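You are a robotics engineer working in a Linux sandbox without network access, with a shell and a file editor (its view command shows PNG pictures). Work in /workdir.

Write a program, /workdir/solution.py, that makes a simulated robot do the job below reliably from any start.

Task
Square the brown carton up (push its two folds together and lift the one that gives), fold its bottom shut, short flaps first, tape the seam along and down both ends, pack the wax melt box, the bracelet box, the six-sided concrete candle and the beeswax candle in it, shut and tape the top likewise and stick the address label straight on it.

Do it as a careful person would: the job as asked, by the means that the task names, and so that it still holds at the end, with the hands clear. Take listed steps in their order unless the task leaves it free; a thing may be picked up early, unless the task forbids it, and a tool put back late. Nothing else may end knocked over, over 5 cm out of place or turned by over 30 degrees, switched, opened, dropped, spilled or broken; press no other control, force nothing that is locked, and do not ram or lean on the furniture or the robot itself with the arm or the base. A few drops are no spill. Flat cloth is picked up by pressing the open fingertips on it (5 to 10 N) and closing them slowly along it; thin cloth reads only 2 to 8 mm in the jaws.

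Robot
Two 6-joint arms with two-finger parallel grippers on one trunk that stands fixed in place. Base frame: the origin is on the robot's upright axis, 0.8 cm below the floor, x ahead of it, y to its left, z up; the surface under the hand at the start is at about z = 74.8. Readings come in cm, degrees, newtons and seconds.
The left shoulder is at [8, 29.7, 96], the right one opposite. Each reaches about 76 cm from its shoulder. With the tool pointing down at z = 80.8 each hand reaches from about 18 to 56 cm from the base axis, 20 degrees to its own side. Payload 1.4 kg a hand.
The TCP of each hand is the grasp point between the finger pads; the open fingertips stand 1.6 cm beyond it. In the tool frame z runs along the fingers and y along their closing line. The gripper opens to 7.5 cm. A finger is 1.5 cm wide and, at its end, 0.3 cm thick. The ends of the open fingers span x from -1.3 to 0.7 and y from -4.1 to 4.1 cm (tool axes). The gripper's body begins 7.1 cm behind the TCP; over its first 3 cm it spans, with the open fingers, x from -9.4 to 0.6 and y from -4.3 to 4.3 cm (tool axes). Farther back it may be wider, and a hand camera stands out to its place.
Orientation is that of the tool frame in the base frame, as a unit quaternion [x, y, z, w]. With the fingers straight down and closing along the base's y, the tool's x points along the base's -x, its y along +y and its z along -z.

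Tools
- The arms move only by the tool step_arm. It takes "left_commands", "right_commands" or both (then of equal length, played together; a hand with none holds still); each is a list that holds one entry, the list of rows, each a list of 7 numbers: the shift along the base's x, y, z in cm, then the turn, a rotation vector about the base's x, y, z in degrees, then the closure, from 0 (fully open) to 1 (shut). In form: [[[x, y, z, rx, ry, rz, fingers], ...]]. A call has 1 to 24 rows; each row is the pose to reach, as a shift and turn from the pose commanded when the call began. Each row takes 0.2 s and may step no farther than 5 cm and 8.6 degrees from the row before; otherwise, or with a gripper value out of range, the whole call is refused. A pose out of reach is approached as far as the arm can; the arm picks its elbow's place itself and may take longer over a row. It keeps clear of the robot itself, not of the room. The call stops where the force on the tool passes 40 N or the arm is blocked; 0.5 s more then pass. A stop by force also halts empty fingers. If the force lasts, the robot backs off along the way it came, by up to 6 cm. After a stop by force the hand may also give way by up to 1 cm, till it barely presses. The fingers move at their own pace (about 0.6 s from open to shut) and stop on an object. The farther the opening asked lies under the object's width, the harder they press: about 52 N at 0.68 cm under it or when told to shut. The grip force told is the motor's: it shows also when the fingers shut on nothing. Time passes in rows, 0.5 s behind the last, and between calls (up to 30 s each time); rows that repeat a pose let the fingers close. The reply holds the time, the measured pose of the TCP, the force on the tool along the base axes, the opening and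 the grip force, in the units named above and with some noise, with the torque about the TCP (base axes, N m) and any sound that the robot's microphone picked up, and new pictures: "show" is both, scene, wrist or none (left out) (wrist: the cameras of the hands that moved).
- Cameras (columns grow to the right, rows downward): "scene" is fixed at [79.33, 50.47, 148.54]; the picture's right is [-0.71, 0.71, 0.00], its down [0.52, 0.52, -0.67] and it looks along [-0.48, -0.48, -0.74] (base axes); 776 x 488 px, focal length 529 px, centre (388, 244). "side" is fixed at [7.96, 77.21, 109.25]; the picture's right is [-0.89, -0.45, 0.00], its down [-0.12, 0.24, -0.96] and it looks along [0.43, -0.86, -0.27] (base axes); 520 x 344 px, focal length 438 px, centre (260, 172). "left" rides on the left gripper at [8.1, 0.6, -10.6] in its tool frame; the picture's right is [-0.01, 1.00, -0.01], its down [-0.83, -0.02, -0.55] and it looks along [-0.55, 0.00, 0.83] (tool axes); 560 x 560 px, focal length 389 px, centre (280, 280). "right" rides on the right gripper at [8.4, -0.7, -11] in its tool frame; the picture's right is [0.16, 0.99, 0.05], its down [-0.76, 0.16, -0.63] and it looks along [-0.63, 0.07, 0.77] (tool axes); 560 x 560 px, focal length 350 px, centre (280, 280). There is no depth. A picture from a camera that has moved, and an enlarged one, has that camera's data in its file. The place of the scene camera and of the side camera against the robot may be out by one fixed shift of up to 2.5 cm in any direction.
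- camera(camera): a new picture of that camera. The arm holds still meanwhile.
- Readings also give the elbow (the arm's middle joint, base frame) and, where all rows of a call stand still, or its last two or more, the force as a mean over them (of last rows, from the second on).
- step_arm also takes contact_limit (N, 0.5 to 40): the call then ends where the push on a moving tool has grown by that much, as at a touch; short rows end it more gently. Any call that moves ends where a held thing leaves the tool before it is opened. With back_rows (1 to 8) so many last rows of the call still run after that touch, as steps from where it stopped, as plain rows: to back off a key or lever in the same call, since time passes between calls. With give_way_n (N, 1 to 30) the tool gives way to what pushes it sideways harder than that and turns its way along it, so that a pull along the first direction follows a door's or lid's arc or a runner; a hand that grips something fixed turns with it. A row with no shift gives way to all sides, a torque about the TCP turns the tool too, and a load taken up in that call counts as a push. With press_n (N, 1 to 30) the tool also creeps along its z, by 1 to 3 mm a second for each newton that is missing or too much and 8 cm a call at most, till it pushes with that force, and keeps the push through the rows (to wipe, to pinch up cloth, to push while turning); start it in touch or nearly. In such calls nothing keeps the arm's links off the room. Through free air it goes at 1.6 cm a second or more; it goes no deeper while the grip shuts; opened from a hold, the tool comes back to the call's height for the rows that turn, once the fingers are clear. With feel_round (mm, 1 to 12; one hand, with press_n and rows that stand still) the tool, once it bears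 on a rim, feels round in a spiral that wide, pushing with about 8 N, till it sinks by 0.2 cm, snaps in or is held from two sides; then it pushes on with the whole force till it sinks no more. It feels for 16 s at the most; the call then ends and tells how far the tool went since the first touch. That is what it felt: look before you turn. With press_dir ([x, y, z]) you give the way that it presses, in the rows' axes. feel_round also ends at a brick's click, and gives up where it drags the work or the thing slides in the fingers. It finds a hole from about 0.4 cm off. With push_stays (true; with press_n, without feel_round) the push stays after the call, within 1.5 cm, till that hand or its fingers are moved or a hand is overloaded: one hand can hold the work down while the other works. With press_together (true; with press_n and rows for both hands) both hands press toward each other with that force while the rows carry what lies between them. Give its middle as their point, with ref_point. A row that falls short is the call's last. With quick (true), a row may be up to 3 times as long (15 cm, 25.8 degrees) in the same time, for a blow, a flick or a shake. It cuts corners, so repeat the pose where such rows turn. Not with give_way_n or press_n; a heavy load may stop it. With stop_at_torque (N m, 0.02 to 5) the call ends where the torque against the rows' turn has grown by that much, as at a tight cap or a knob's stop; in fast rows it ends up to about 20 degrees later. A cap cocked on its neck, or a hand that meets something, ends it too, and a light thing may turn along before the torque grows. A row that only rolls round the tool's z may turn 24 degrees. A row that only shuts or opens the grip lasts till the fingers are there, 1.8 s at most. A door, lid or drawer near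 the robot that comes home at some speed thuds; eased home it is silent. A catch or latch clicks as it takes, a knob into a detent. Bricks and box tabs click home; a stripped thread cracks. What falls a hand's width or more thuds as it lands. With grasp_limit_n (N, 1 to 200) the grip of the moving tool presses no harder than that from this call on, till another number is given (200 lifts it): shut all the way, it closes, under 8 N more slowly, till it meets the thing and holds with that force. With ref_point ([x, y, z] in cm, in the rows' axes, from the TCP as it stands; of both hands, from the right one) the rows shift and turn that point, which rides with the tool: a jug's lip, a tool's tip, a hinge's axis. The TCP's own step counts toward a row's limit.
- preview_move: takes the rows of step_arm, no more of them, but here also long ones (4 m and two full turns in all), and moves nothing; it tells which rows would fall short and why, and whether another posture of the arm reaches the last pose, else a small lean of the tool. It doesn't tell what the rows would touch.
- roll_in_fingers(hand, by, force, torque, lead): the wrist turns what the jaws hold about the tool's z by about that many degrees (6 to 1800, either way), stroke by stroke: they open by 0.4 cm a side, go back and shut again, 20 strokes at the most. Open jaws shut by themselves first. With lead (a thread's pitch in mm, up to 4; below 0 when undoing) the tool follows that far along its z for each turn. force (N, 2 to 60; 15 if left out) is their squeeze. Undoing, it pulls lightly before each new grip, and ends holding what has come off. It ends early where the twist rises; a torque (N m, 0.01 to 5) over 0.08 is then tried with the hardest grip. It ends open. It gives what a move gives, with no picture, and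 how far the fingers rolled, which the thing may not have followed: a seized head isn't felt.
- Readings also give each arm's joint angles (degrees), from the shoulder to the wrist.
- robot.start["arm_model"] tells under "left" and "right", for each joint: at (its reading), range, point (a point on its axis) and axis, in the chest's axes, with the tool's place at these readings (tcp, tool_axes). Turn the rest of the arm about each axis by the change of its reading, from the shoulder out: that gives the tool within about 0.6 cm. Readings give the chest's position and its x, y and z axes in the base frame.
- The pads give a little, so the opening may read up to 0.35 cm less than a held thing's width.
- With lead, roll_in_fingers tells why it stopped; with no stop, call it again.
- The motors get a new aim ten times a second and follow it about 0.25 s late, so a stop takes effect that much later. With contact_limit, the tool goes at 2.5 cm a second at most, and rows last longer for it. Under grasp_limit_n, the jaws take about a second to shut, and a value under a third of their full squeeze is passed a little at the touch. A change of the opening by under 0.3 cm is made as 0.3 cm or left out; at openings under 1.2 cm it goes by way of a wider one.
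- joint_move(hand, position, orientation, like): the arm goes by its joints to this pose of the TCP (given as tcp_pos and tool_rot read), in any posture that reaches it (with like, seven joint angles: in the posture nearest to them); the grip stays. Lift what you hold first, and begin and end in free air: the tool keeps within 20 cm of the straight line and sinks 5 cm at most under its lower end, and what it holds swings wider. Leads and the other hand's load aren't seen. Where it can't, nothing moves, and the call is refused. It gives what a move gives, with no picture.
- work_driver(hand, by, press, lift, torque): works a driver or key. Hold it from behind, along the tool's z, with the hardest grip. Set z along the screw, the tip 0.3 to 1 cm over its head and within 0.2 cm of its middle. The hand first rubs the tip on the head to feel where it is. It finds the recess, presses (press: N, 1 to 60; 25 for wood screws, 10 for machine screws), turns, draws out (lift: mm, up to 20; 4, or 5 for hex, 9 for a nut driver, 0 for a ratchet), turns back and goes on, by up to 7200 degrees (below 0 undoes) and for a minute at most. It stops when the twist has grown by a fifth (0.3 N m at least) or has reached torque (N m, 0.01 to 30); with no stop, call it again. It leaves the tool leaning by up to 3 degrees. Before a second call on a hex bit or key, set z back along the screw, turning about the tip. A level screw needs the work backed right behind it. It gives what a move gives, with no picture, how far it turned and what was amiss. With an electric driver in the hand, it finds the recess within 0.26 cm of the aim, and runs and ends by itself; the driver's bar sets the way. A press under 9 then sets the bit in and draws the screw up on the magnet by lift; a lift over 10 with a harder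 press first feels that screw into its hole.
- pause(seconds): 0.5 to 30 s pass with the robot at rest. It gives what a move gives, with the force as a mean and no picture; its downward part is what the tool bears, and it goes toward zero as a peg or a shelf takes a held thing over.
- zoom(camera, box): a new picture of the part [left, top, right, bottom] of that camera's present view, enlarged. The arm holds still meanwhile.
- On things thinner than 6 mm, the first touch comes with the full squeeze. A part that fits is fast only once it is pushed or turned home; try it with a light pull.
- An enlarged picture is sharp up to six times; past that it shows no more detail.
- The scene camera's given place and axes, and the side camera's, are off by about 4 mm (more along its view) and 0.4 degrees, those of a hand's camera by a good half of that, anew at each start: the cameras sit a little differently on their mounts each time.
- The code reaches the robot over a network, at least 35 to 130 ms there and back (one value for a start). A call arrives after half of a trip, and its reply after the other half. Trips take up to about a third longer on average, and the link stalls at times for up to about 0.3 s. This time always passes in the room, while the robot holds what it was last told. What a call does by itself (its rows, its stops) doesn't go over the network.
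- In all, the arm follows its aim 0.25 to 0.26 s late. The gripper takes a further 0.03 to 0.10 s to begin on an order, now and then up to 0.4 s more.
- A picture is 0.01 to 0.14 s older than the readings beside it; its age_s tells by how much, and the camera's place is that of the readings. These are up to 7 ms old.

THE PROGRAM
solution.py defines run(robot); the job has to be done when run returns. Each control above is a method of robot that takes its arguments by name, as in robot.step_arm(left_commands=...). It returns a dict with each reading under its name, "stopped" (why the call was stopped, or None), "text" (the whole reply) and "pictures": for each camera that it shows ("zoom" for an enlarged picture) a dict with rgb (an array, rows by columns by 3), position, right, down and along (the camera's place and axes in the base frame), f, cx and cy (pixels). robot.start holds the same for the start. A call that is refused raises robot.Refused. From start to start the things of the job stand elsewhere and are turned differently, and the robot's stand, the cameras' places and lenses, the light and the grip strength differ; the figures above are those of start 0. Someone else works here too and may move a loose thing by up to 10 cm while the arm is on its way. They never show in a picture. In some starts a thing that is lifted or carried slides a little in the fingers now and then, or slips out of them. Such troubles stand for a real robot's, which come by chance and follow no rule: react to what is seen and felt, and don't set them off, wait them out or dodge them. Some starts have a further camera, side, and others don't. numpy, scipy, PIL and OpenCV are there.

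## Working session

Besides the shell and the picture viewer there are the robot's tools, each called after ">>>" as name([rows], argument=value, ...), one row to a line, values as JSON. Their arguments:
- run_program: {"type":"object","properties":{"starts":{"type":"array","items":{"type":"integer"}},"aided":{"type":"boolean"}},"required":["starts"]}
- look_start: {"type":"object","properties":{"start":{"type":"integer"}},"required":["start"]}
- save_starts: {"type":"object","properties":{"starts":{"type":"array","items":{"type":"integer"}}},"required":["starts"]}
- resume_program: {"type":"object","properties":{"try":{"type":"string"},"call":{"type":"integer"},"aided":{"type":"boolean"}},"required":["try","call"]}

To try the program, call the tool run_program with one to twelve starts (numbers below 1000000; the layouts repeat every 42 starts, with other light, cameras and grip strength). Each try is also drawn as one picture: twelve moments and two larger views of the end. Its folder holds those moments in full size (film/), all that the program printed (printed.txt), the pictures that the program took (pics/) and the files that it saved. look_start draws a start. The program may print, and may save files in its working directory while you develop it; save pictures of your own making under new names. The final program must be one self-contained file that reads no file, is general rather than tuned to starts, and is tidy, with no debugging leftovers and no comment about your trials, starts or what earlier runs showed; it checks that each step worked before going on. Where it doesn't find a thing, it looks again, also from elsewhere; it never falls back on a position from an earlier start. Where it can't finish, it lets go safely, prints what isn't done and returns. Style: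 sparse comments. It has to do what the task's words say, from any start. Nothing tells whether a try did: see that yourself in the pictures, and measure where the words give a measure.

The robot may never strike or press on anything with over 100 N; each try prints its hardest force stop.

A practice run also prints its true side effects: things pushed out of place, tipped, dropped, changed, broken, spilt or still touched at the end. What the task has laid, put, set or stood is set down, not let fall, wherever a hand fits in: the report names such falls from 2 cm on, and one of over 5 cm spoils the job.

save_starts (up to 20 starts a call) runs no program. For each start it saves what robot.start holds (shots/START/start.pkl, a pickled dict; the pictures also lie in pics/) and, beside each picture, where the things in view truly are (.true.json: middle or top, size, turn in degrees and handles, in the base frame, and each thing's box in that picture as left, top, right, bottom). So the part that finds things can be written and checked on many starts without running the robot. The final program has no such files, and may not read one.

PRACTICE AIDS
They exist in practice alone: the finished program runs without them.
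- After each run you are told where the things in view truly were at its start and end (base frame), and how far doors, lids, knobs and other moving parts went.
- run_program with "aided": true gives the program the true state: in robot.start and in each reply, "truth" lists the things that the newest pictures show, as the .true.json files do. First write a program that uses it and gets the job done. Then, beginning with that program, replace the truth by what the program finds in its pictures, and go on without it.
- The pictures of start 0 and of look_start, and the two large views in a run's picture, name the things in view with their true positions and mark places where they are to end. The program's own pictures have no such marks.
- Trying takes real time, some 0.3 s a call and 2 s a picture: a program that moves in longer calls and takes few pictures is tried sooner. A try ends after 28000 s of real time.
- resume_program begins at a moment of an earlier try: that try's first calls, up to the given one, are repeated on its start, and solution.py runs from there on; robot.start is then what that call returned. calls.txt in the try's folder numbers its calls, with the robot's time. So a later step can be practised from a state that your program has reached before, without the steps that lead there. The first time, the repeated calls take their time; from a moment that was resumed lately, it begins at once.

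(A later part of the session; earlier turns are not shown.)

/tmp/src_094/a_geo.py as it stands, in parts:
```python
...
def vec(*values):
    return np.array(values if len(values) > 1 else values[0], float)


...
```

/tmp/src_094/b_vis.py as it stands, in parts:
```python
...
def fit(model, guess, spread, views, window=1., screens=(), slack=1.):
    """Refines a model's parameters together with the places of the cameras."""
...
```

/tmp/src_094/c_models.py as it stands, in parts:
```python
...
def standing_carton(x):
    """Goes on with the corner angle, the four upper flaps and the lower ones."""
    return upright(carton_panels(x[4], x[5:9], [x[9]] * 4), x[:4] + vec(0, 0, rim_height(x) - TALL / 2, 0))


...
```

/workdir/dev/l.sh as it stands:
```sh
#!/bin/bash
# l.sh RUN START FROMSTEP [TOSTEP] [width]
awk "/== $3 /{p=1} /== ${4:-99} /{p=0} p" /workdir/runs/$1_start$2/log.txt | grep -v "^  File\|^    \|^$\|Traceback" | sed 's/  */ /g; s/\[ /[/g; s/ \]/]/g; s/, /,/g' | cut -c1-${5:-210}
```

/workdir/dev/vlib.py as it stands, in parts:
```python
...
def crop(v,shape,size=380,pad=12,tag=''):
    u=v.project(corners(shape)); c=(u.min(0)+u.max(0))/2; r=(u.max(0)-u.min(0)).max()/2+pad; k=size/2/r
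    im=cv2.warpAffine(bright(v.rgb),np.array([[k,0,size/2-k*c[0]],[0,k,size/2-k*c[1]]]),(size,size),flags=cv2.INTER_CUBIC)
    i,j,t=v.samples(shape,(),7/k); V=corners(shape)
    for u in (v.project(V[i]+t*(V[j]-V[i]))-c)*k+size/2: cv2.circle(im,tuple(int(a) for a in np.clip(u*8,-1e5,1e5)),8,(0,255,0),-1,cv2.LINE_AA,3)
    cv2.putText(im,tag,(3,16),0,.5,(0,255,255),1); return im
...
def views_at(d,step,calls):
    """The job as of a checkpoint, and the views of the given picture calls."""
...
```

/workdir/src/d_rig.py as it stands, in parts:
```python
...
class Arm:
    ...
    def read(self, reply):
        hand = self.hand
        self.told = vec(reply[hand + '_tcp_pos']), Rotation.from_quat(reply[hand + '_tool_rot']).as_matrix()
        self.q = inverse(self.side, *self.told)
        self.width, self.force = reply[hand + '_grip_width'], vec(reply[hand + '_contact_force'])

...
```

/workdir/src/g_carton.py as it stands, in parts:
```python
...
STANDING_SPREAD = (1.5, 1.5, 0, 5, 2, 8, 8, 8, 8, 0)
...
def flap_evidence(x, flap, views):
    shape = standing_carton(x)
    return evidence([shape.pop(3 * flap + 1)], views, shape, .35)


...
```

```bash
cd /workdir; dev/l.sh 101 179 5 6 190 | grep -v -E " look:| stand_by:" | tail -n +17 | head -75
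```

```text
200 392s plough_right_flap:1811 L[36.9 -1.4 91.3] F[0 0 3] w6.78 m12 C[41.7,0.0,87.8] y-127 t90 w87/93 B92,94,20,-2 T-,-0,1,- 
201 393s plough_right_flap:1812 L[39.5 -3. 91.5] F[-4 5 0] w6.78 m18 C[42.0,-0.3,87.8] y-127 t90 w87/93 B92,94,20,-2 T-,-0,1,- 
202 397s plough_right_flap:1813 R[53.5 -14.9 99.2] F[-11 2 -4] w0.00 m2 C[42.0,-0.3,87.8] y-127 t90 w87/93 B92,94,20,-2 T-,-0,1,- 
203 400s plough_right_flap:1814 R[50.4 -11.8 97.8] F[13 -5 6] w0.00 m-0 C[41.5,0.1,87.8] y-127 t90 w90/90 B91,94,20,13 T-,-0,5,- 
204 404s plough_right_flap:1815 R[47.1 -10.4 93.4] F[-10 1 11] w0.00 m7 C[41.8,-0.1,87.8] y-127 t90 w-/92 B91,94,20,90 T-,-0,-1,5 
205 406s plough_right_flap:1816 L[36.6 -1.1 92.6] F[5 -3 -1] w6.78 m11 C[41.8,-0.1,87.8] y-127 t90 w-/92 B91,94,20,90 T-,-0,-1,5 
206 410s plough_right_flap:1817 R[49.8 -9.5 92.9] F[0 -3 24] w0.00 m-1 C[42.2,0.7,87.8] y-123 t90 w87/93 B91,94,20,90 T-,-,3,-1 
206 410s !!TROUBLE injected 0
207 412s withdraw:2407 R[47.3 -6.6 95.7] F[-1 -1 -2] w0.00 m2 C[40.4,3.3,87.8] y-126 t90 w88/92 B91,94,20,61 T-,-0,2,- 
212 418s watch 0.5 [46.2 -1.7 74.9 51.9 86.1 20.3 95.5 105.8 -2.2 0.] ERR[0.4 -0.2 -0.1] 1 C[40.1,3.6,87.8] y-129 t90 w87/93 B91,94,20,51 T-,-0,2,-
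212 418s site [48. -3. 74.85 30.] flaw 0.1 cost 0.2 [30. 11. 35.] [56. 41. 16. 25. 30. 21. 13. 13. 13. 13. 12. 10. 13.]
214 426s tight route 1.0232158461007397 [[4. -1.5]
 [4. -1.63]] 8
216 435s crease_long_flap:1790 R[46.1 -3.8 93.7] F[-1 -3 5] w5.03 m-1 C[47.3,-3.1,87.8] y-116 t90 w87/93 B91,94,20,51 T-,-0,0,- 
217 436s crease_long_flap:1791 R[49.9 -3.7 91.7] F[-4 -3 6] w5.02 m-0 C[49.9,-5.0,88.0] y-109 t91 w87/93 B91,94,20,51 T1,-,-0,- 
218 438s crease_long_flap:1792 R[49.9 -3.6 91.6] F[-2 -2 3] w0.08 m-0 C[49.8,-5.0,88.0] y-109 t91 w87/93 B91,94,20,51 T1,-,-0,- 
221 451s crease_long_flap:1795 R[52.6 -5.8 96.5] F[9 3 3] w0.07 m4 C[51.4,-8.6,88.2] y-97 t92 w87/93 B91,94,21,51 T1,-,-0,- 
222 452s crease_long_flap:1796 R[52.9 -5.7 96.8] F[-1 0 1] w3.97 m42 C[52.8,-9.4,88.8] y-95 t94 w88/92 B91,94,22,51 T1,-,-0,- 
223 453s crease_long_flap:1797 R[51.8 -8.7 102.2] F[-1 1 -4] w3.97 m32 C[51.7,-9.4,87.8] y-95 t90 w88/92 B91,94,20,51 T1,-,-0,- 
228 459s watch 0.13 [46.8 -0.8 74.9 57.8 85.9 17.6 95.2 -27.1 -0.7 0.] ERR[1.3 4. -0.1] -27 C[51.7,-9.4,87.8] y-95 t90 w88/92 B91,94,20,51 T1,-,-0,-
228 459s watch 0.54 [59.5 -10.3 74.9 85. 87.4 21.8 19.8 51.8 16.6 0.] ERR[0.2 0.1 -0.1] -0 C[51.7,-9.4,87.8] y-95 t90 w88/92 B91,94,20,51 T1,-,-0,-
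230 469s crease_long_flap:1790 R[62.1 -12. 101.1] F[-1 -1 6] w4.96 m16 C[53.9,-9.4,89.5] y-95 t97 w87/93 B91,94,51,51 T-,-,-0,5 
231 471s crease_long_flap:1791 R[66.1 -9.1 100.] F[-6 -3 11] w4.91 m39 C[62.1,-10.1,93.5] y-93 t123 w87/93 B91,94,25,50 T3,-,-0,- 
232 473s crease_long_flap:1792 R[65.5 -9.1 98.2] F[-7 -1 4] w0.00 m39 C[62.5,-10.2,93.6] y-92 t124 w87/93 B91,94,25,50 T2,-,-0,- 
235 485s crease_long_flap:1795 !!STOP stopped in row 4 (right hand): the force on the tool passed its limit at 48 N (the readings are from after the stop); the commanded pose is now the meas
235 485s !!TROUBLE stopped in row 4 (right hand): the force on the tool passed its limit at 48 N (the readings are from after the stop); the commanded pose is now the measured one
236 487s withdraw:2407 R[46.3 -17.7 78.4] F[2 2 -1] w0.00 m3 C[59.3,-11.0,87.8] y-88 t90 w88/- B90,93,24,- T1,-,2,- 
243 498s watch 0.25 [58.5 -11.1 74.9 92.2 87.4 17.2 19.1 -31.7 -2.4 0.] ERR[6.9 -0.1 -0.1] 0 C[59.3,-11.0,87.8] y-88 t90 w88/92 B90,93,24,50 T1,-,2,-
243 498s watch 0.56 [67.3 -10.9 74.9 91.8 88.1 26.4 96.7 51.2 -1.3 0.] ERR[0.3 0.1 -0.1] -0 C[59.3,-11.0,87.8] y-88 t90 w88/92 B90,93,24,50 T1,-,2,-
243 498s site [49. -3. 74.85 30.] flaw 0.0 cost 0.2 [32. 13. 34.] [55. 41. 13. 25. 30. 21. 13. 13. 13. 13. 12. 12. 14.]
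245 510s crease_long_flap:1790 R[69.5 -12.4 100.6] F[-1 0 4] w4.96 m19 C[59.1,-10.6,87.8] y-88 t90 w87/93 B90,93,29,50 T-,-0,-,1 
246 511s crease_long_flap:1791 R[73.1 -9.4 98.] F[-6 -1 5] w4.92 m32 C[60.6,-7.4,87.8] y-94 t90 w87/93 B90,93,63,43 T-,0,-,3 
247 514s crease_long_flap:1792 R[72.4 -9.5 97.1] F[0 -2 13] w0.64 m32 C[60.7,-7.3,87.8] y-96 t89 w88/92 B90,93,48,43 T-,0,-,3 
248 519s crease_long_flap:1795 !!STOP stopped in row 24 (right hand): the force on the tool passed its limit at 40 N (the readings are from after the stop); the commanded pose is now the mea
248 519s !!TROUBLE stopped in row 24 (right hand): the force on the tool passed its limit at 40 N (the readings are from after the stop); the commanded pose is now the measured one
249 521s withdraw:2407 R[71.5 -11. 98.1] F[15 2 -1] w0.28 m9 C[59.2,-8.0,88.0] y-101 t90 w88/92 B90,93,30,34 T-,0,-,2 
256 530s watch 0.27 [67.5 -11.4 74.9 80.7 92.7 38.7 -39.6 114. -46. 0.] ERR[16.9 4.3 -9.5] 34 C[43.0,-14.8,97.2] y-133 t88 w87/93 B90,93,30,33 T-,0,-,2
256 530s watch 0.32 [67.1 -10.2 74.9 77.2 88.7 25.7 102.2 -0.2 -7.2 0.] ERR[16.7 6.5 -9.5] 30 C[43.0,-14.8,97.2] y-133 t88 w87/93 B90,93,30,33 T-,0,-,2
256 530s watch 0.33 [67.1 -10.2 74.9 77.5 88.3 27.8 -81.5 -3.1 -7.4 0.] ERR[16.6 6.5 -9.5] 30 C[43.0,-14.8,97.2] y-133 t88 w87/93 B90,93,30,33 T-,0,-,2
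256 530s !!TROUBLE the carton is not standing as it should
261 542s watch 0.17 [67.2 -10.8 74.9 93.1 91.1 28. -69. -10.6 -9. 0.] ERR[15.3 11.8 -10.4] 41 C[44.3,-23.1,98.1] y-128 t73 w87/93 B90,93,30,35 T-,-,-0,2
261 542s watch 0.24 [68. -15.7 74.9 85. 93.5 24.1 83.3 0.3 -72.3 0.] ERR[16. 7.6 -10.4] 33 C[44.3,-23.1,98.1] y-128 t73 w87/93 B90,93,30,35 T-,-,-0,2
261 542s watch 0.2 [61.3 -10.8 74.9 84.5 86.2 21.1 -67.9 -1.1 -41.1 0.] ERR[9.4 13.5 -10.4] 32 C[44.3,-23.1,98.1] y-128 t73 w87/93 B90,93,30,35 T-,-,-0,2
261 542s !!TROUBLE the carton is not standing as it should
266 554s watch 0.2 [66.3 -10.6 74.9 86.9 99.7 29.3 83.2 -5.2 -0.2 0.] ERR[14.2 11.8 -7.8] 39 C[44.5,-23.3,95.5] y-132 t69 w87/93 B90,93,30,36 T-,0,-,2
266 554s watch 0.25 [80.1 -7.1 74.9 83.8 80.8 13.5 7.7 3.6 95. 0.] ERR[28.2 18.2 -7.8] 36 C[44.5,-23.3,95.5] y-132 t69 w87/93 B90,93,30,36 T-,0,-,2
266 554s watch 0.27 [65.5 -15.1 74.9 84.4 91.4 39.5 87.4 -6.5 -68.6 0.] ERR[13.4 8.8 -7.8] 36 C[44.5,-23.3,95.5] y-132 t69 w87/93 B90,93,30,36 T-,0,-,2
266 554s !!TROUBLE the carton is not standing as it should
<run_path>.Failed: the carton is not standing as it should
```

```bash
cd /workdir && cat > /tmp/a.py <<'E'
exec(open('/workdir/dev/vlib.py').read())
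import shutil
d='/workdir/runs/101_start179'
for f in glob.glob('/workdir/runs/099_start179/ck_5_*'): shutil.copy2(f,d)
j,V=views_at(d,5,[209,211,212])
x=vec(46.2,-1.7,74.85,51.9,86.1,20.3,95,51,92,0)
f=fit(standing_carton,x,STANDING_SPREAD,V,.6); print(f.evidence,f.x.round(1))
for v,p in zip(V,f.places): v.eye,v.R=p
x=f.x
for flap in (2,3):
    print([(a,round(flap_evidence(np.r_[x[:5+flap],a,x[6+flap:]],flap,V),2).item()) for a in range(-12,110,5)])
ims=[crop(v,standing_carton(x),500) for v in V]; cv2.imwrite('/tmp/o.png',np.hstack(ims))
E
python3 /tmp/a.py; rm -f runs/101_start179/ck_5_*; grep -n "def standing_carton" -B25 -A14 src/c_models.py
```

```text
0.53223572773961 [46.2 -1.5 74.8 51.8 86.6 20.3 95.4 54.2 93.5  0. ]
[(-12, 0.18), (-7, 0.18), (-2, 0.18), (3, 0.18), (8, 0.18), (13, 0.18), (18, 0.19), (23, 0.2), (28, 0.22), (33, 0.24), (38, 0.33), (43, 0.39), (48, 0.43), (53, 0.52), (58, 0.43), (63, 0.37), (68, 0.28), (73, 0.24), (78, 0.22), (83, 0.2), (88, 0.24), (93, 0.24), (98, 0.3), (103, 0.32), (108, 0.33)]
[(-12, 0.23), (-7, 0.19), (-2, 0.23), (3, 0.18), (8, 0.18), (13, 0.17), (18, 0.17), (23, 0.19), (28, 0.19), (33, 0.17), (38, 0.16), (43, 0.21), (48, 0.24), (53, 0.19), (58, 0.18), (63, 0.18), (68, 0.13), (73, 0.14), (78, 0.15), (83, 0.17), (88, 0.18), (93, 0.17), (98, 0.18), (103, 0.16), (108, 0.15)]
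27-
28-def upright(shape, x):
29-    """Every model starts with the parameters x, y, z and yaw."""
30-    return placed(shape, x[:3], spin(x[3]))
31-
32-
33-def attitude(x):
34-    return Rotation.from_euler('ZYX', x[3:6], degrees=True).as_matrix()
35-
36-
37-def rigid(parts, x):
38-    """Goes on with pitch, roll and scale."""
39-    return placed(parts, x[:3], attitude(x) * x[6])
40-
41-
42-def lying_carton(x):
43-    """By the wall that it lies on, heading from the left fold to the right one, and its corner angle."""
44-    middle = BOARD * Z + SHORT / 2 * vec(cos(x[4]), 0, sin(x[4]))
45-    return upright(placed(carton_panels(x[4], [0] * 4, [0] * 4), middle, turn(90 * X)), x)
46-
47-
48-def rim_height(x):
49-    return TALL + FLAP * cos(x[9]) + BOARD * sin(x[9])
50-
51-
52:def standing_carton(x):
53-    """Goes on with the corner angle, the four upper flaps and the lower ones."""
54-    return upright(carton_panels(x[4], x[5:9], [x[9]] * 4), x[:4] + vec(0, 0, rim_height(x) - TALL / 2, 0))
55-
56-
57-def tumbled(points, pitch):
58-    """Points about the middle of the walls, when the carton has rolled by the pitch from standing bottom up."""
59-    return points @ turn(-pitch * Y) + np.interp(abs(pitch), (0, 90, 180), (TALL / 2 + FLAP, LONG / 2 + BOARD, TALL / 2 + BOARD)) * Z
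60-
61-
62-def tumbling_carton(x):
63-    return upright([tumbled(solid, x[4]) for solid in carton_panels(90, [90] * 4, [0] * 4)], x)
64-
65-
66-def label_shape(x):
```

View /tmp/o.png

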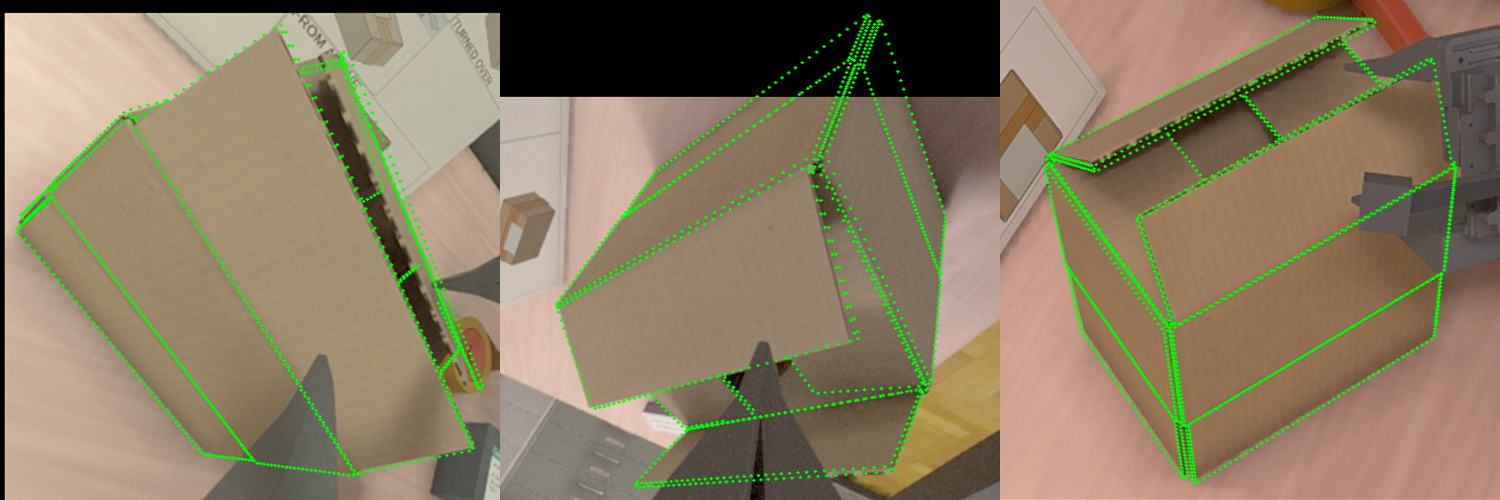

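```bash
cd /workdir; ls src; wc -l src/*.py; grep -n "def \|^class " src/g_carton.py
```

```text
a_geo.py
b_vis.py
c_models.py
d_rig.py
e_survey.py
f_goods.py
g_carton.py
h_tape.py
i_pack.py
y_run.py
   148 src/a_geo.py
   268 src/b_vis.py
   102 src/c_models.py
   349 src/d_rig.py
   274 src/e_survey.py
   265 src/f_goods.py
   476 src/g_carton.py
   233 src/h_tape.py
   257 src/i_pack.py
   103 src/y_run.py
  2475 total
12:def flap_evidence(x, flap, views):
17:def strayed(site, other, distance, angle):
21:def right_fold(corner):
25:def poke_fold(side, opening, out, height, push=0., down=0., tilt=33.):
32:def stop_fold(corner, push=0.):
38:def fork_fold(corner, push=0.):
45:def pinch(hinge, angle=0., grip=None):
51:def pinch_right_flap(rim, angle=0.):
55:def pinch_left_flap(rim, angle=0.):
59:def push_short_flap(side, rim, angle, push, radius, face=1):
69:def span_short_flaps(rim, x, y, z, down=0.):
74:def push_left_flap(rim, y, z, down=0., tilt=78., x=-1.5, ahead=0., roll=0.):
79:def back_wall(rim, out, up=0.):
84:def push_right_flap(rim, y, z, down=0.):
88:def hold_right_flap(rim, y, z, down=0.):
92:def on_right_flap(angle, radius):
97:def press_right_edge(rim, azimuth, angle, push=0.):
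104:class Folder(Handler):
109:    def choose_site(self, sites, cost, outline, aims, ignore=()):
119:    def sites(self, xs, ys, yaws):
122:    def drag_way(self, goal, fraction):
130:    def swept(self, goal, fractions):
135:    def make_room(self):
154:    def drag(self):
186:    def break_open(self, attempt):
192:        def both(out, lift, *forces):
196:        def arc(*stages):
228:    def bend_over(self, furthest, seconds):
243:    def watch_angle(self, slack, *angles):
260:    def watch_tube(self):
263:    def square(self):
279:    def tube_pinch(corner):
284:    def crosswise_site(self, rim):
291:    def stand(self):
311:    def watch(self, *arms):
336:    def bend_short_flaps(self, furthest, seconds):
352:    def fold_short_flaps(self):
359:    def carry(self, goal):
379:    def crease_long_flap(self, flap, furthest):
393:    def clear_long_flaps(self, most=None):
401:    def plough_right_flap(self, rim):
413:    def trap_short_flaps(self, rim):
433:    def lower_right_flap(self, rim):
440:    def fold_left_flap(self, rim):
458:    def fold_long_flaps(self):
```

```bash
cd /workdir; cat src/g_carton.py
```

```text
# ---------------------------------------------------------------- the carton

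FORK = 2.2
FOOTPRINT = np.stack(grid(np.linspace(-10.5, 10.5, 7), np.linspace(-7.5, 7.5, 5), [0]), -1)
LEFT_FLAP, NEAR_FLAP, RIGHT_FLAP, FAR_FLAP = range(5, 9)
STANDING_SPREAD = (1.5, 1.5, 0, 5, 2, 8, 8, 8, 8, 0)
TAPED_SPREAD = (1.5, 1.5, 0, 5, 0, 0, 0, 0, 0, 0)


def flap_evidence(x, flap, views):
    shape = standing_carton(x)
    return evidence([shape.pop(3 * flap + 1)], views, shape, .35)


def strayed(site, other, distance, angle):
    return norm(site[:2] - other[:2]) > distance or abs(wrap(site[3] - other[3])) > angle


def right_fold(corner):
    return vec(LONG / 2 + SHORT * cos(corner), 0, BOARD + SHORT * sin(corner))


def poke_fold(side, opening, out, height, push=0., down=0., tilt=33.):
    """With one fingertip on the table, the other one's edge is as high as that fold's crease."""
    fold = right_fold(FLAT)[0] if side < 0 else -LONG / 2
    return Aim(vec(fold - side * (out + (opening + .6) * cos(tilt)), 0, height), leaning(tilt, 90 - 90 * side, 90),
               closure(opening), vec(side * push, 0, -down), vec(-.3, side * (opening / 2 + .3), 1.6))


def stop_fold(corner, push=0.):
    """The left fingertips at the lying carton's left fold; they yield as its wall leans over."""
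    return poke_fold(1, 0, np.interp(corner, (104, 135), (0, 6)), max(0, corner - 110) / 16, push, 0,
                     np.interp(corner, (45, 95), (33, 48)))


def fork_fold(corner, push=0.):
    """The right fingers as a fork round the lying carton's right fold."""
    fold, seat = right_fold(corner), vec(-.3, 0, np.interp(corner, (40, 90, 135), (.2, 1, 1.5)))
    return Aim(fold, leaning(np.interp(corner, (25, 95, 135), (50, 42, 24)), 180, 90), closure(FORK),
               -push * unit(fold + LONG / 2 * X), seat)


def pinch(hinge, angle=0., grip=None):
    """The right fingers round the middle of a long flap that leans toward +y by the angle."""
    R = turn(-angle * X)
    return Aim(hinge + 5 * R[:, 2], R @ leaning(40, 0, 0), grip, by=ZERO)


def pinch_right_flap(rim, angle=0.):
    return pinch(vec(0, -SHORT / 2 - BOARD / 2, rim), angle)


def pinch_left_flap(rim, angle=0.):
    return pinch(vec(0, SHORT / 2 + BOARD / 2, rim), -angle)


def push_short_flap(side, rim, angle, push, radius, face=1):
    """Closed fingers on the outer (1) or inner (-1) face of the short flap at that side of the crosswise carton."""
    inward = -side * X
    normal = face * (inward * cos(angle) - Z * sin(angle))
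    lean = np.interp(angle, (-60, 0, 110, 160), (.7, .36, .36, -.08)) * (face > 0)
    R = frame(lean * inward - .3 * Y - Z, X)
    point = vec(side * LONG / 2, 1.5, rim) + radius * (inward * sin(angle) + Z * cos(angle)) - .5 * normal
    return Aim(point, R, 1, push * normal, vec(-.4, 0, 1.6))


def span_short_flaps(rim, x, y, z, down=0.):
    """The left fingertips on the far short flap, and the heel of that hand on the near one."""
    return Aim(vec(x, y, rim + z), turn(-5 * X) @ leaning(39, 0, 180), 1, -down * Z, vec(-5.4, 0, -1.8))


def push_left_flap(rim, y, z, down=0., tilt=78., x=-1.5, ahead=0., roll=0.):
    """The left fingers, nearly level and across the carton."""
    return Aim(vec(x, y, rim + z), leaning(tilt, -90, -90) @ spin(roll), 1, vec(ahead, 0, -down))


def back_wall(rim, out, up=0.):
    """The left fingertips keep the carton from sliding their way."""
    return Aim(vec(-3.5, SHORT / 2 + .5 + out, rim - 1.5 + up), leaning(65, -90, -90), .1)


def push_right_flap(rim, y, z, down=0.):
    return Aim(vec(-4.5, y, rim + z), frame(vec(.75, .9, -1), Y), 1, -down * Z)


def hold_right_flap(rim, y, z, down=0.):
    return Aim(vec(-3.3, y, rim + z), leaning(32, 70, 70), 1, -down * Z)


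def on_right_flap(angle, radius):
    """The y and the height of a point on its outer face."""
    return radius * sin(angle) - BOARD * cos(angle) - SHORT / 2, radius * cos(angle) + BOARD * sin(angle)


def press_right_edge(rim, azimuth, angle, push=0.):
    """The underside of the right fingers on the flap's edge."""
    R = leaning(np.interp(angle, (40, 85), (68, 38)), azimuth, azimuth + 205)
    return Aim(vec(4.2, *on_right_flap(angle, FLAP)) + rim * Z, R, 1,
               push * vec(0, np.interp(angle, (20, 45), (.35, .1)), -.9), vec(-3.2, 0, -.9))


class Folder(Handler):
    """Sets the carton up and works its flaps."""

    taped, stretches = False, ()

    def choose_site(self, sites, cost, outline, aims, ignore=()):
        """The best site for work on the carton, which there covers the outline."""
        others = self.screens(self.carton, *ignore)
        points = seen_from_base(sites[:, None], Aim(outline, np.eye(3))).point
        cost = cost + 2 * lack(self.inset(points).min(1), 2.5) + lack(clearance(points + Z, 0, others), 3)
        series = {arm: postures(arm, sites, own) for arm, own in aims.items()}
        best, flaw = self.rig.choose(series, cost, 2, opening=2, shape=others, alone=True)
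        log('site', sites[best], 'flaw %.1f cost %.1f' % (flaw, cost[best]), *[margin(q[best]).round() for q in series.values()])
        return sites[best]

    def sites(self, xs, ys, yaws):
        return np.stack(grid(xs, ys, [self.level], yaws), -1)

    def drag_way(self, goal, fraction):
        """Where the flat carton is on its way to the goal: it moves off first and turns later."""
        start = self.carton.x
        yaw = start[3] + wrap(goal[..., 3] - start[3]) * fraction ** 1.5
        a, b = (x[..., :3] + SHORT / 2 * toward(x[..., 3]) for x in (start, goal))
        middle = b + (a - b) * (1 - fraction) ** 1.5
        return np.concatenate([middle - SHORT / 2 * toward(yaw), yaw[..., None]], -1)

    def swept(self, goal, fractions):
        x, y = grid(np.linspace(-LONG / 2, LONG / 2 + SHORT, 15), np.linspace(-1, 1, 11) * (TALL / 2 + FLAP))
        sheet = Aim(np.c_[x, y, 0 * x + 1], np.eye(3))
        return np.concatenate([seen_from_base(self.drag_way(goal, f)[..., None, :], sheet).point for f in fractions], -2)

    def make_room(self):
        """Chooses where to square the carton, and moves what lies in the way or will be hard to get at."""
        now = self.carton.x[:4]
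        sites = np.vstack([now, self.sites(range(36, 54, 2), range(-4, 21, 2), range(-110, -69, 10))])
        cost = norm(wrap(sites - vec(43, 8, self.level, -90)) / vec(8, 8, 1, 25), axis=1) / 2 + .6 * (sites != now).any(1)
        aims = {self.left: [poke_fold(1, 0, 1.5, 0), *map(stop_fold, (100, 118, 135))],
                self.right: [poke_fold(-1, 1, 1.5, 0), fork_fold(90), fork_fold(135)]}
        aims[self.right] += [seen_from_base(vec(0, 0, 0, 180), aim) for aim in self.tube_pinch(90)]
        self.goal = self.choose_site(sites, cost, dots([cuboid(-12, 27, -9, 13, 0, 0)]), aims, [*self.goods, self.gun])
        zone = [self.swept(self.goal, np.linspace(.4, 1, 4)), self.work_zone()]
        for arm, own in aims.items():
            centres, radii = arm.balls(postures(arm, self.goal, own), 2)
            zone += [(centres + np.outer(radii, unit(out - Z))).reshape(-1, 3) for out in (X, Y, -X, -Y)]
        zone = np.vstack(zone)
        for item in [*sorted(self.goods, key=lambda good: norm(good.x[:3] - shoulder(1)) - 5 * good.height), self.gun]:
            if self.room_for(item, item.x, zone) < 1 or self.awkward(item, item.x) > (1.5 if item is self.gun else 4):
                self.rig.stand_by(self.rig.other(self.arm_for(item)))
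                self.set_aside(item, np.vstack([zone, self.swept(self.goal, (0, .2))]))

    def drag(self):
        """Slides the flat carton under two fingertips to where both hands reach its folds."""
        for _ in range(8):
            self.find(self.left, self.carton, 36)
            now = self.carton.x[:4]
            if not strayed(now, self.goal, 2.2, 5):
                return
            share = min(1, 50 / (abs(wrap(self.goal[3] - now[3])) + 1)) ** .67
            way = [self.drag_way(self.goal, f) for f in np.linspace(0, share, 5)]
            back = spin(-(now[3] + way[-1][3]) / 2)
            nearer = np.interp((now[:3] + SHORT / 2 * toward(now[3]))[0], (42, 52), (0, 4))
            aims = {}
            for arm in self.rig.arms:
                point = SHORT / 2 * X + back @ vec(-nearer, 10 * arm.side, 1.2)
                tilt = np.arange(8, 36, 3)
                R = back @ leaning(tilt, -30 * arm.side, 0)
                q = np.concatenate([postures(arm, site, [Aim(point, R)]) for site in way], 1)
                aims[arm] = Aim(point, R[np.argmin(lack(margin(q).min(1), 10) + tilt / 20)], 1)
                self.go(arm, now, above(aims[arm], 5))
            self.play(now, {arm: [above(aim, .7)] for arm, aim in aims.items()}, 2)
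            pressing = dict(press_n=4, press_dir=[0, 0, -1])
            self.rig.move({arm: [arm.order] for arm in aims}, rest=6, **pressing)
            paths = {}
            for arm, aim in aims.items():
                along = [seen_from_base(site, above(aim, .7)) for site in way]
                paths[arm] = [arm.to(b.point + 1.6 * unit(b.point - a.point), b.R) for a, b in zip(along, along[1:])]
            self.rig.move(paths, .7, **pressing)
            self.play(way[-1], {arm: [above(aim, 7)] for arm, aim in aims.items()}, 2)
            self.carton.x[:4] = way[-1]
            self.rig.stand_by(self.right)
        raise Failed('the flat carton does not slide into place')

    def break_open(self, attempt):
        """Pushes the flat carton's folds together at their creases and lifts the right one as it gives."""
        site, arms = self.carton.x, self.rig.arms
        openings, push = {self.left: 0, self.right: (.8, 1.1, .8, 1.45)[attempt % 4]}, min(26 + 2 * attempt, 31)
        tops = dict.fromkeys(arms, 0)

        def both(out, lift, *forces):
            return {arm: [poke_fold(arm.side, openings[arm], out, tops[arm] + lift[arm is self.right], *forces)]
                    for arm in arms}

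        def arc(*stages):
            paths = {arm: [] for arm in arms}
            for corner, force in stages:
                fold = right_fold(corner)
                (left,), (right,) = both(0, (0, 0), force, force * fold[2] / 30).values()
                paths[self.left].append(left)
                paths[self.right].append(right._replace(point=right.point + fold - right_fold(FLAT)))
            self.play(site, paths, .9, rest=2)

        for arm, (aim,) in both(1.3, (3, 3)).items():
            self.go(arm, site, aim)
        for depth in (.9, .5):
            touching = both(1.3, (-depth, -depth))
            self.play(site, touching, rest=2)
            tops = {arm: arm.point(aim.by)[2] - self.level for arm, (aim,) in touching.items()}
            log('tops', vec([*tops.values()]))
        self.play(site, both(1.3, (.1, .1)))
        self.play(site, both(0, (0, 0), 9, 1.5), .5)
        self.play(site, both(0, (0, 1.5), 11, 1))
        span = norm(self.left.point() - self.right.point())
        self.play(site, both(0, (0, 1.5), push, 1), .6, rest=2)
        arc((14, .7 * push), (24, 11), (36, 9))
        log('shrink', span - norm(self.left.point() - self.right.point()))
        if span - norm(self.left.point() - self.right.point()) > 1:
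            arc((50, 6), (70, 4))
            self.rig.wait(3)
            arc((55, 2), (40, 0), (30, -3))
            site[4] = 40
        else:
            arc((8, 6), (FLAT, 0))
        self.rig.move({arm: [arm.shifted(up * Z - 3 * arm.side * toward(site[3])) for up in (1, 5)] for arm in arms}, 1.5)

    def bend_over(self, furthest, seconds):
        """Leads the right fold on past square and holds it there, since the card springs back."""
        site = self.carton.x
        corner = site[4]
        self.go(self.left, site, above(stop_fold(corner), 0, 4))
        self.go(self.right, site, above(fork_fold(corner), 0, 4)._replace(grip=closure(3.5)))
        stages = [(corner, 0), *((angle, 4) for angle in np.linspace(corner, 100, 6)),
                  *((angle, 2) for angle in np.linspace(105, furthest, 4))]
        self.play(site, {self.left: [stop_fold(*stage) for stage in stages],
                         self.right: [fork_fold(*stage) for stage in stages]}, .8)
        self.rig.wait(seconds)
        self.play(site, {self.left: [above(stop_fold(furthest), 1, 3)] * 3,
                         self.right: [fork_fold(115), fork_fold(100), above(fork_fold(90), 0, 5)]})
        site[4] = 88

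    def watch_angle(self, slack, *angles):
        """Measures the place of the lying or tumbling carton and its angle, trying the likelier ones first."""
        carton = self.carton
        views = [self.rig.look(arm, carton.middle, 36, 45) for arm in self.rig.arms] + [self.rig.scene(carton.middle, 24)]
        best = Fit(0, None, None)
        for options, yaws in zip((*angles, np.hstack(angles)), (*[range(-18, 19, 6)] * 2, range(-90, 90, 9))):
            guesses = [x for angle in np.unique(options)
                       for x in search(carton.model, np.r_[carton.x[:4], angle], 13, yaws, views, 1.5, 1)]
            found = best_fit(carton.model, guesses, (1.5, 1.5, 0, 5, slack), views, window=1.5)
            log('tube', round(found.evidence, 2), found.x, miss(carton, found.x), flaps())
            best = max(best, found, key=lambda found: found.evidence)
            if best.evidence > SURE:
                break
        if best.evidence < .35:
            raise Failed('the carton is not where it was left')
        carton.x = best.x

    def watch_tube(self):
        self.watch_angle(8, np.maximum(self.carton.x[4] + vec(-10, 0, 10), FLAT), np.arange(FLAT, 110, 10))

    def square(self):
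        carton, furthest, seconds = self.carton, 132, 15
        for attempt in range(8):
            if carton.x[4] < 18:
                self.drag()
                self.break_open(attempt)
            elif carton.x[4] < 86 - attempt / 2:
                if carton.x[4] > 70:
                    furthest, seconds = 137, 30
                self.bend_over(furthest, seconds)
            else:
                return
            self.watch_tube()
        raise Failed('the carton does not stay square')

    @staticmethod
    def tube_pinch(corner):
        """The way onto the near flap of the lying carton's upper wall, seen from the carton turned round."""
        hinge = vec(-SHORT * cos(corner), TALL / 2, SHORT * sin(corner) + .5)
        return [above(pinch(hinge - 2 * Z, 60, 0), 0, 5.5), pinch(hinge - Z, 65, 0), pinch(hinge + Z, 70)]

    def crosswise_site(self, rim):
        sites = self.sites(np.arange(38, 50), np.arange(-6, 7), range(65, 96, 5))
        aims = {arm: [push_short_flap(arm.side, rim, angle, 0, 5.5) for angle in (-30, 45, 150)] for arm in self.rig.arms}
        aims[self.right] += [pinch_right_flap(rim), above(pinch_right_flap(rim), 5)]
        cost = norm((sites - vec(41, 0, self.level, 90)) / vec(8, 8, 1, 25), axis=1)
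        return self.choose_site(sites, cost, FOOTPRINT, aims)

    def stand(self):
        """Lifts the tube by a bottom flap and stands it crosswise, bottom up."""
        carton, arm = self.carton, self.right
        self.rig.stand_by(self.left)
        site, (near, onto, level) = carton.x[:4] + vec(0, 0, 0, 180), self.tube_pinch(carton.x[4])
        goal, standing = self.crosswise_site(TALL + FLAP), pinch_right_flap(TALL + FLAP)
        self.go(arm, site, near)
        self.play(site, {arm: [onto]}, 1.5)
        self.rig.grip(arm, .7, 20)
        self.play(site, {arm: [level]})
        self.take(arm, carton, (.15, .7), 20)
        hinge = level.point - 5 * vec(0, sin(70), cos(70))
        way = [seen_from_base(site, pinch(hinge + up * Z, angle)) for up, angle in ((7, 60), (10, 40))]
        way += [seen_from_base(goal, aim) for aim in (pinch(vec(0, -4.7, TALL + FLAP + 6), 20), above(standing, 3))]
        self.play(np.zeros(4), {arm: way}, 2, swing=5, rest=2)
        self.play(goal, {arm: [standing]}, .5)
        carton.model, carton.x = standing_carton, np.r_[goal, 90, np.zeros(5)]
        self.release(carton, goal, 4.5)
        self.play(goal, {arm: [above(standing, 1, 6)]}, 2)

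    def watch(self, *arms):
        """Measures the standing carton's place and flaps."""
        carton, rig = self.carton, self.rig
        target, best = carton.x[:3] + rim_height(carton.x) * Z, Fit(0, None, None)
        views = [rig.look(arm, target, 32, 50) for arm in arms] + [rig.scene(carton.middle, 22)]
        spread, enough = (TAPED_SPREAD, .32) if self.taped else (STANDING_SPREAD, .4)
        loose = range(4) if arms and not self.taped else ()
        for reach, yaws in ((0, ()), (14, range(-24, 25, 6)), (21, range(-90, 90, 8))):
            guesses = search(standing_carton, carton.x, reach, yaws, views, 1.5, 3) if reach else [carton.x]
            _, x, places = best_fit(standing_carton, guesses, spread, views, window=1.5)
            for view, place in zip(views, places):
                view.eye, view.R = place
            for flap in loose:
                options = [np.r_[x[:5 + flap], angle, x[6 + flap:]] for angle in np.r_[x[5 + flap], -72:110:5]]
                x = max(options, key=lambda x: flap_evidence(x, flap, views) - min(abs(x - carton.x)[5 + flap], 30) / 600)
            found = fit(standing_carton, x, spread, views, .6)
            log('watch', round(found.evidence, 2), found.x.round(1), miss(carton, found.x), flaps())
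            best = max(best, found, key=lambda found: found.evidence)
            if best.evidence > enough + .07:
                break
        if best.evidence < enough:
            raise Failed('the carton is not standing as it should')
        carton.x = best.x
        return views

    def bend_short_flaps(self, furthest, seconds):
        carton, arms = self.carton, self.rig.arms
        rim, paths = rim_height(carton.x) - BOARD, {}
        for arm, flap in zip(arms, (FAR_FLAP, NEAR_FLAP)):
            angle, push = carton.x[flap], partial(push_short_flap, arm.side, rim)
            self.go(arm, carton.x, push(angle - 25, 0, 9.5))
            paths[arm] = [push(angle - 14, 0, 6.5)] + [push(a, min(6, (a - angle) / 12), np.interp(a, (40, 110), (5.5, 4.3)))
                                                       for a in np.linspace(angle, furthest, 9)]
        self.play(carton.x, paths, .8)
        self.rig.wait(seconds)
        back = ((.8 * furthest, 3, 4.3), (.57 * furthest, 0, 4.5), (25, 0, 8))
        self.play(carton.x, {arm: [push_short_flap(arm.side, rim, *stage) for stage in back] for arm in arms})
        carton.x[[NEAR_FLAP, FAR_FLAP]] = .61 * furthest
        self.watch(*arms)
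        return carton.x[[NEAR_FLAP, FAR_FLAP]].min()

    def fold_short_flaps(self):
        """Bends them far past level, so that they stay level when let go."""
        self.watch(*self.rig.arms)
        self.clear_long_flaps()
        if not any(self.bend_short_flaps(*bend) > 82 for bend in ((148, 8), (158, 12), (168, 20))):
            raise Failed('the short flaps do not stay folded')

    def carry(self, goal):
        """Moves the standing carton by its right flap."""
        carton, arm = self.carton, self.right
        for attempt in range(4):
            if not strayed(carton.x, goal, 1.5 + attempt / 4, 5 + attempt):
                return
            off, grasp = wrap(goal - carton.x[:4]), pinch_right_flap(rim_height(carton.x), carton.x[RIGHT_FLAP])
            self.rig.stand_by(self.left)
            self.go(arm, carton.x, above(grasp, 3, 4)._replace(grip=closure(5)))
            self.play(carton.x, {arm: [grasp]}, 2)
            self.take(arm, carton, (.15, .7), 30)
            way = [seen_from_base(carton.x[:4] + f * off, above(grasp, .5)) for f in np.linspace(0, 1, 8)]
            self.play(np.zeros(4), {arm: [*way, seen_from_base(goal, grasp)]}, 1.2, swing=4, rest=2)
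            self.settle(arm, goal, grasp, .8)
            self.rig.move({arm: [Order(*arm.told, None)]}, 1)
            self.release(carton, goal, 4)
            self.rig.move({arm: [arm.shifted(3 * Z - 4 * arm.order.R[:, 2])]})
            self.watch(*self.rig.arms)
        raise Failed('the carton does not get to its place')

    def crease_long_flap(self, flap, furthest):
        """Breaks the stiff crease in the fingers, since a push would slide the light carton away."""
        site, arm = self.carton.x, self.right
        pinched = partial(pinch_left_flap if flap == LEFT_FLAP else pinch_right_flap, rim_height(site))
        self.rig.stand_by(self.left)
        self.go(arm, site, above(pinched(site[flap]), 3, 4)._replace(grip=closure(5)))
        self.play(site, {arm: [pinched(site[flap])]}, 2)
        self.rig.grip(arm, 1, 40)
        bending = [pinched(angle)._replace(force=-7 * Z) for angle in np.linspace(site[flap], furthest, 4)]
        site[flap] = furthest - 21 * np.sign(furthest)
        self.play(site, {arm: [*bending, pinched(site[flap])]}, swing=3)
        self.rig.grip(arm, closure(4))
        self.play(site, {arm: [above(pinched(site[flap]), 2, 5)]}, 2)

    def clear_long_flaps(self, most=None):
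        """Bends those outward that lean in by more than that; to jam the short ones they need hardly lean at all."""
        for flap in (LEFT_FLAP, RIGHT_FLAP):
            for furthest in (-28, -36):
                if self.carton.x[flap] > (most or 1.5 * (1 - self.rig.attempt)):
                    self.crease_long_flap(flap, furthest)
                    self.watch(*self.rig.arms)

    def plough_right_flap(self, rim):
        """The left hand meanwhile backs the light carton."""
        site, left, right = self.carton.x, self.left, self.right
        push, hold = partial(push_right_flap, rim), partial(hold_right_flap, rim)
        self.go(left, site, back_wall(rim, 2.5))
        self.play(site, {left: [back_wall(rim, -.3)]})
        self.go(right, site, push(-10.8, 5.8))
        self.play(site, {right: [push(-8, 5.8), push(-4.3, 5.2, 1)]}, .7)
        self.play(site, {right: [push(.4, 4.8), push(-.1, 2.5, 2), push(-1.6, .6, 7), push(-3.4, .6, 12)]}, .8)
        self.play(site, {left: [back_wall(rim, 3.5, 1)]}, 2)
        self.play(site, {right: [push(-4.4, 1, 1), hold(-4.8, 1, 1), hold(-3.6, .3, 17)]})

    def trap_short_flaps(self, rim):
        """The left hand holds both springy short flaps down until the right long flap leans over them."""
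        site, left, right = self.carton.x, self.left, self.right
        span, start = partial(span_short_flaps, rim), site[RIGHT_FLAP]
        press = max((partial(press_right_edge, rim, azimuth) for azimuth in range(46, 77, 2)),
                    key=lambda aim: min(margin(postures(right, site, [aim(start), aim(40), aim(88)])).min(), 14))
        self.rig.stand_by(right)
        self.go(left, site, span(.3, 1.8, 9))
        self.play(site, {left: [span(.3, 1.8, 3.5), span(-.2, 1.8, 1.2, 3), span(-1.3, 1.8, -.4, 8)]}, .8, rest=3)
        self.go(right, site, above(press(start), 2.5))
        self.play(site, {right: [press(start), *(press(angle, 7.5) for angle in np.linspace(start, max(start, 27), 4))]}, .7)
        self.play(site, {left: [span(-1.8, 2.4, 1), span(-4, 2.8, 5), span(-5.5, 3.5, 10), span(-5, 10, 11)]}, 1.5)
        self.play(site, {right: [press(angle, 5.5) for angle in (45, 60, 75, 88)]}, .7)
        self.rig.wait(5)
        self.play(site, {right: [press(75, 3), press(62, 1), press(50), above(press(48), 4)]})
        site[[NEAR_FLAP, RIGHT_FLAP, FAR_FLAP]] = 86, 48, 86
        self.watch(left, right)
        if self.carton.x[RIGHT_FLAP] < 30:
            raise Failed('the long flap does not get over the short ones')

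    def lower_right_flap(self, rim):
        """Follows the leaning flap's arc, since a finger that slides on it drags the carton along."""
        site, hold = self.carton.x, partial(hold_right_flap, rim)
        arc = [hold(*on_right_flap(angle, 3.9), down) for angle, down in np.linspace((site[RIGHT_FLAP], 0), (90, 17), 5)]
        self.go(self.right, site, above(arc[0], 0, 4))
        self.play(site, {self.right: arc}, .7)

    def fold_left_flap(self, rim):
        """The right hand meanwhile keeps its flap and the carton down."""
        carton, left, right = self.carton, self.left, self.right
        site, push, hold = carton.x, partial(push_left_flap, rim), partial(hold_right_flap, rim)
        site[[NEAR_FLAP, RIGHT_FLAP, FAR_FLAP]] = 90
        self.watch(left)
        if strayed(carton.x, site, 3, 10) or carton.x[RIGHT_FLAP] < 65:
            raise Failed('the long flap is not held down')
        self.go(left, carton.x, push(11, 6.4, 0, 62))
        anchor = right.point()
        self.play(carton.x, {left: [push(8, 6.4, 0, 62), push(4.5, 6.3, 0, 66), push(1.5, 6), push(0, 5), push(-1.6, 3.5)]}, .7)
        slid = np.pad(1.2 * (right.point() - anchor)[:2], (0, len(site) - 2))
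        site, carton.x = site + slid, carton.x + slid
        self.play(carton.x, {left: [push(-2, 2), push(-2.4, .6, 3), push(-2.4, -.1, 14)]}, .7)
        self.play(site, {right: [hold(-3.6, .6), hold(-4.4, 3), push_right_flap(rim, -7.6, 10)]}, 1.5)
        self.play(carton.x, {left: [push(-2.4, -.1, 14, roll=28)]})
        carton.x[LEFT_FLAP] = 90

    def fold_long_flaps(self):
        """Ends with the left fingers across both flaps."""
        carton = self.carton
        rim = rim_height(carton.x) + .1
        goal = self.taping_site(rim)
        if strayed(carton.x, goal, 6, 16):
            self.clear_long_flaps(30)
        if carton.x[RIGHT_FLAP] < 30:
            self.carry(goal)
        if carton.x[[NEAR_FLAP, FAR_FLAP]].min() < 78 and carton.x[RIGHT_FLAP] < 30:
            self.trap_short_flaps(rim)
        elif carton.x[[LEFT_FLAP, RIGHT_FLAP]].max() < 18:
            self.crease_long_flap(LEFT_FLAP, 48)
        (self.plough_right_flap if carton.x[RIGHT_FLAP] < 30 else self.lower_right_flap)(rim)
        self.fold_left_flap(rim)
        self.seat = carton.x
        self.watch(self.right)
        if carton.x[[LEFT_FLAP, RIGHT_FLAP]].min() < 78 or strayed(carton.x, self.seat, 3, 10):
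            raise Failed('the long flaps are not shut')
```

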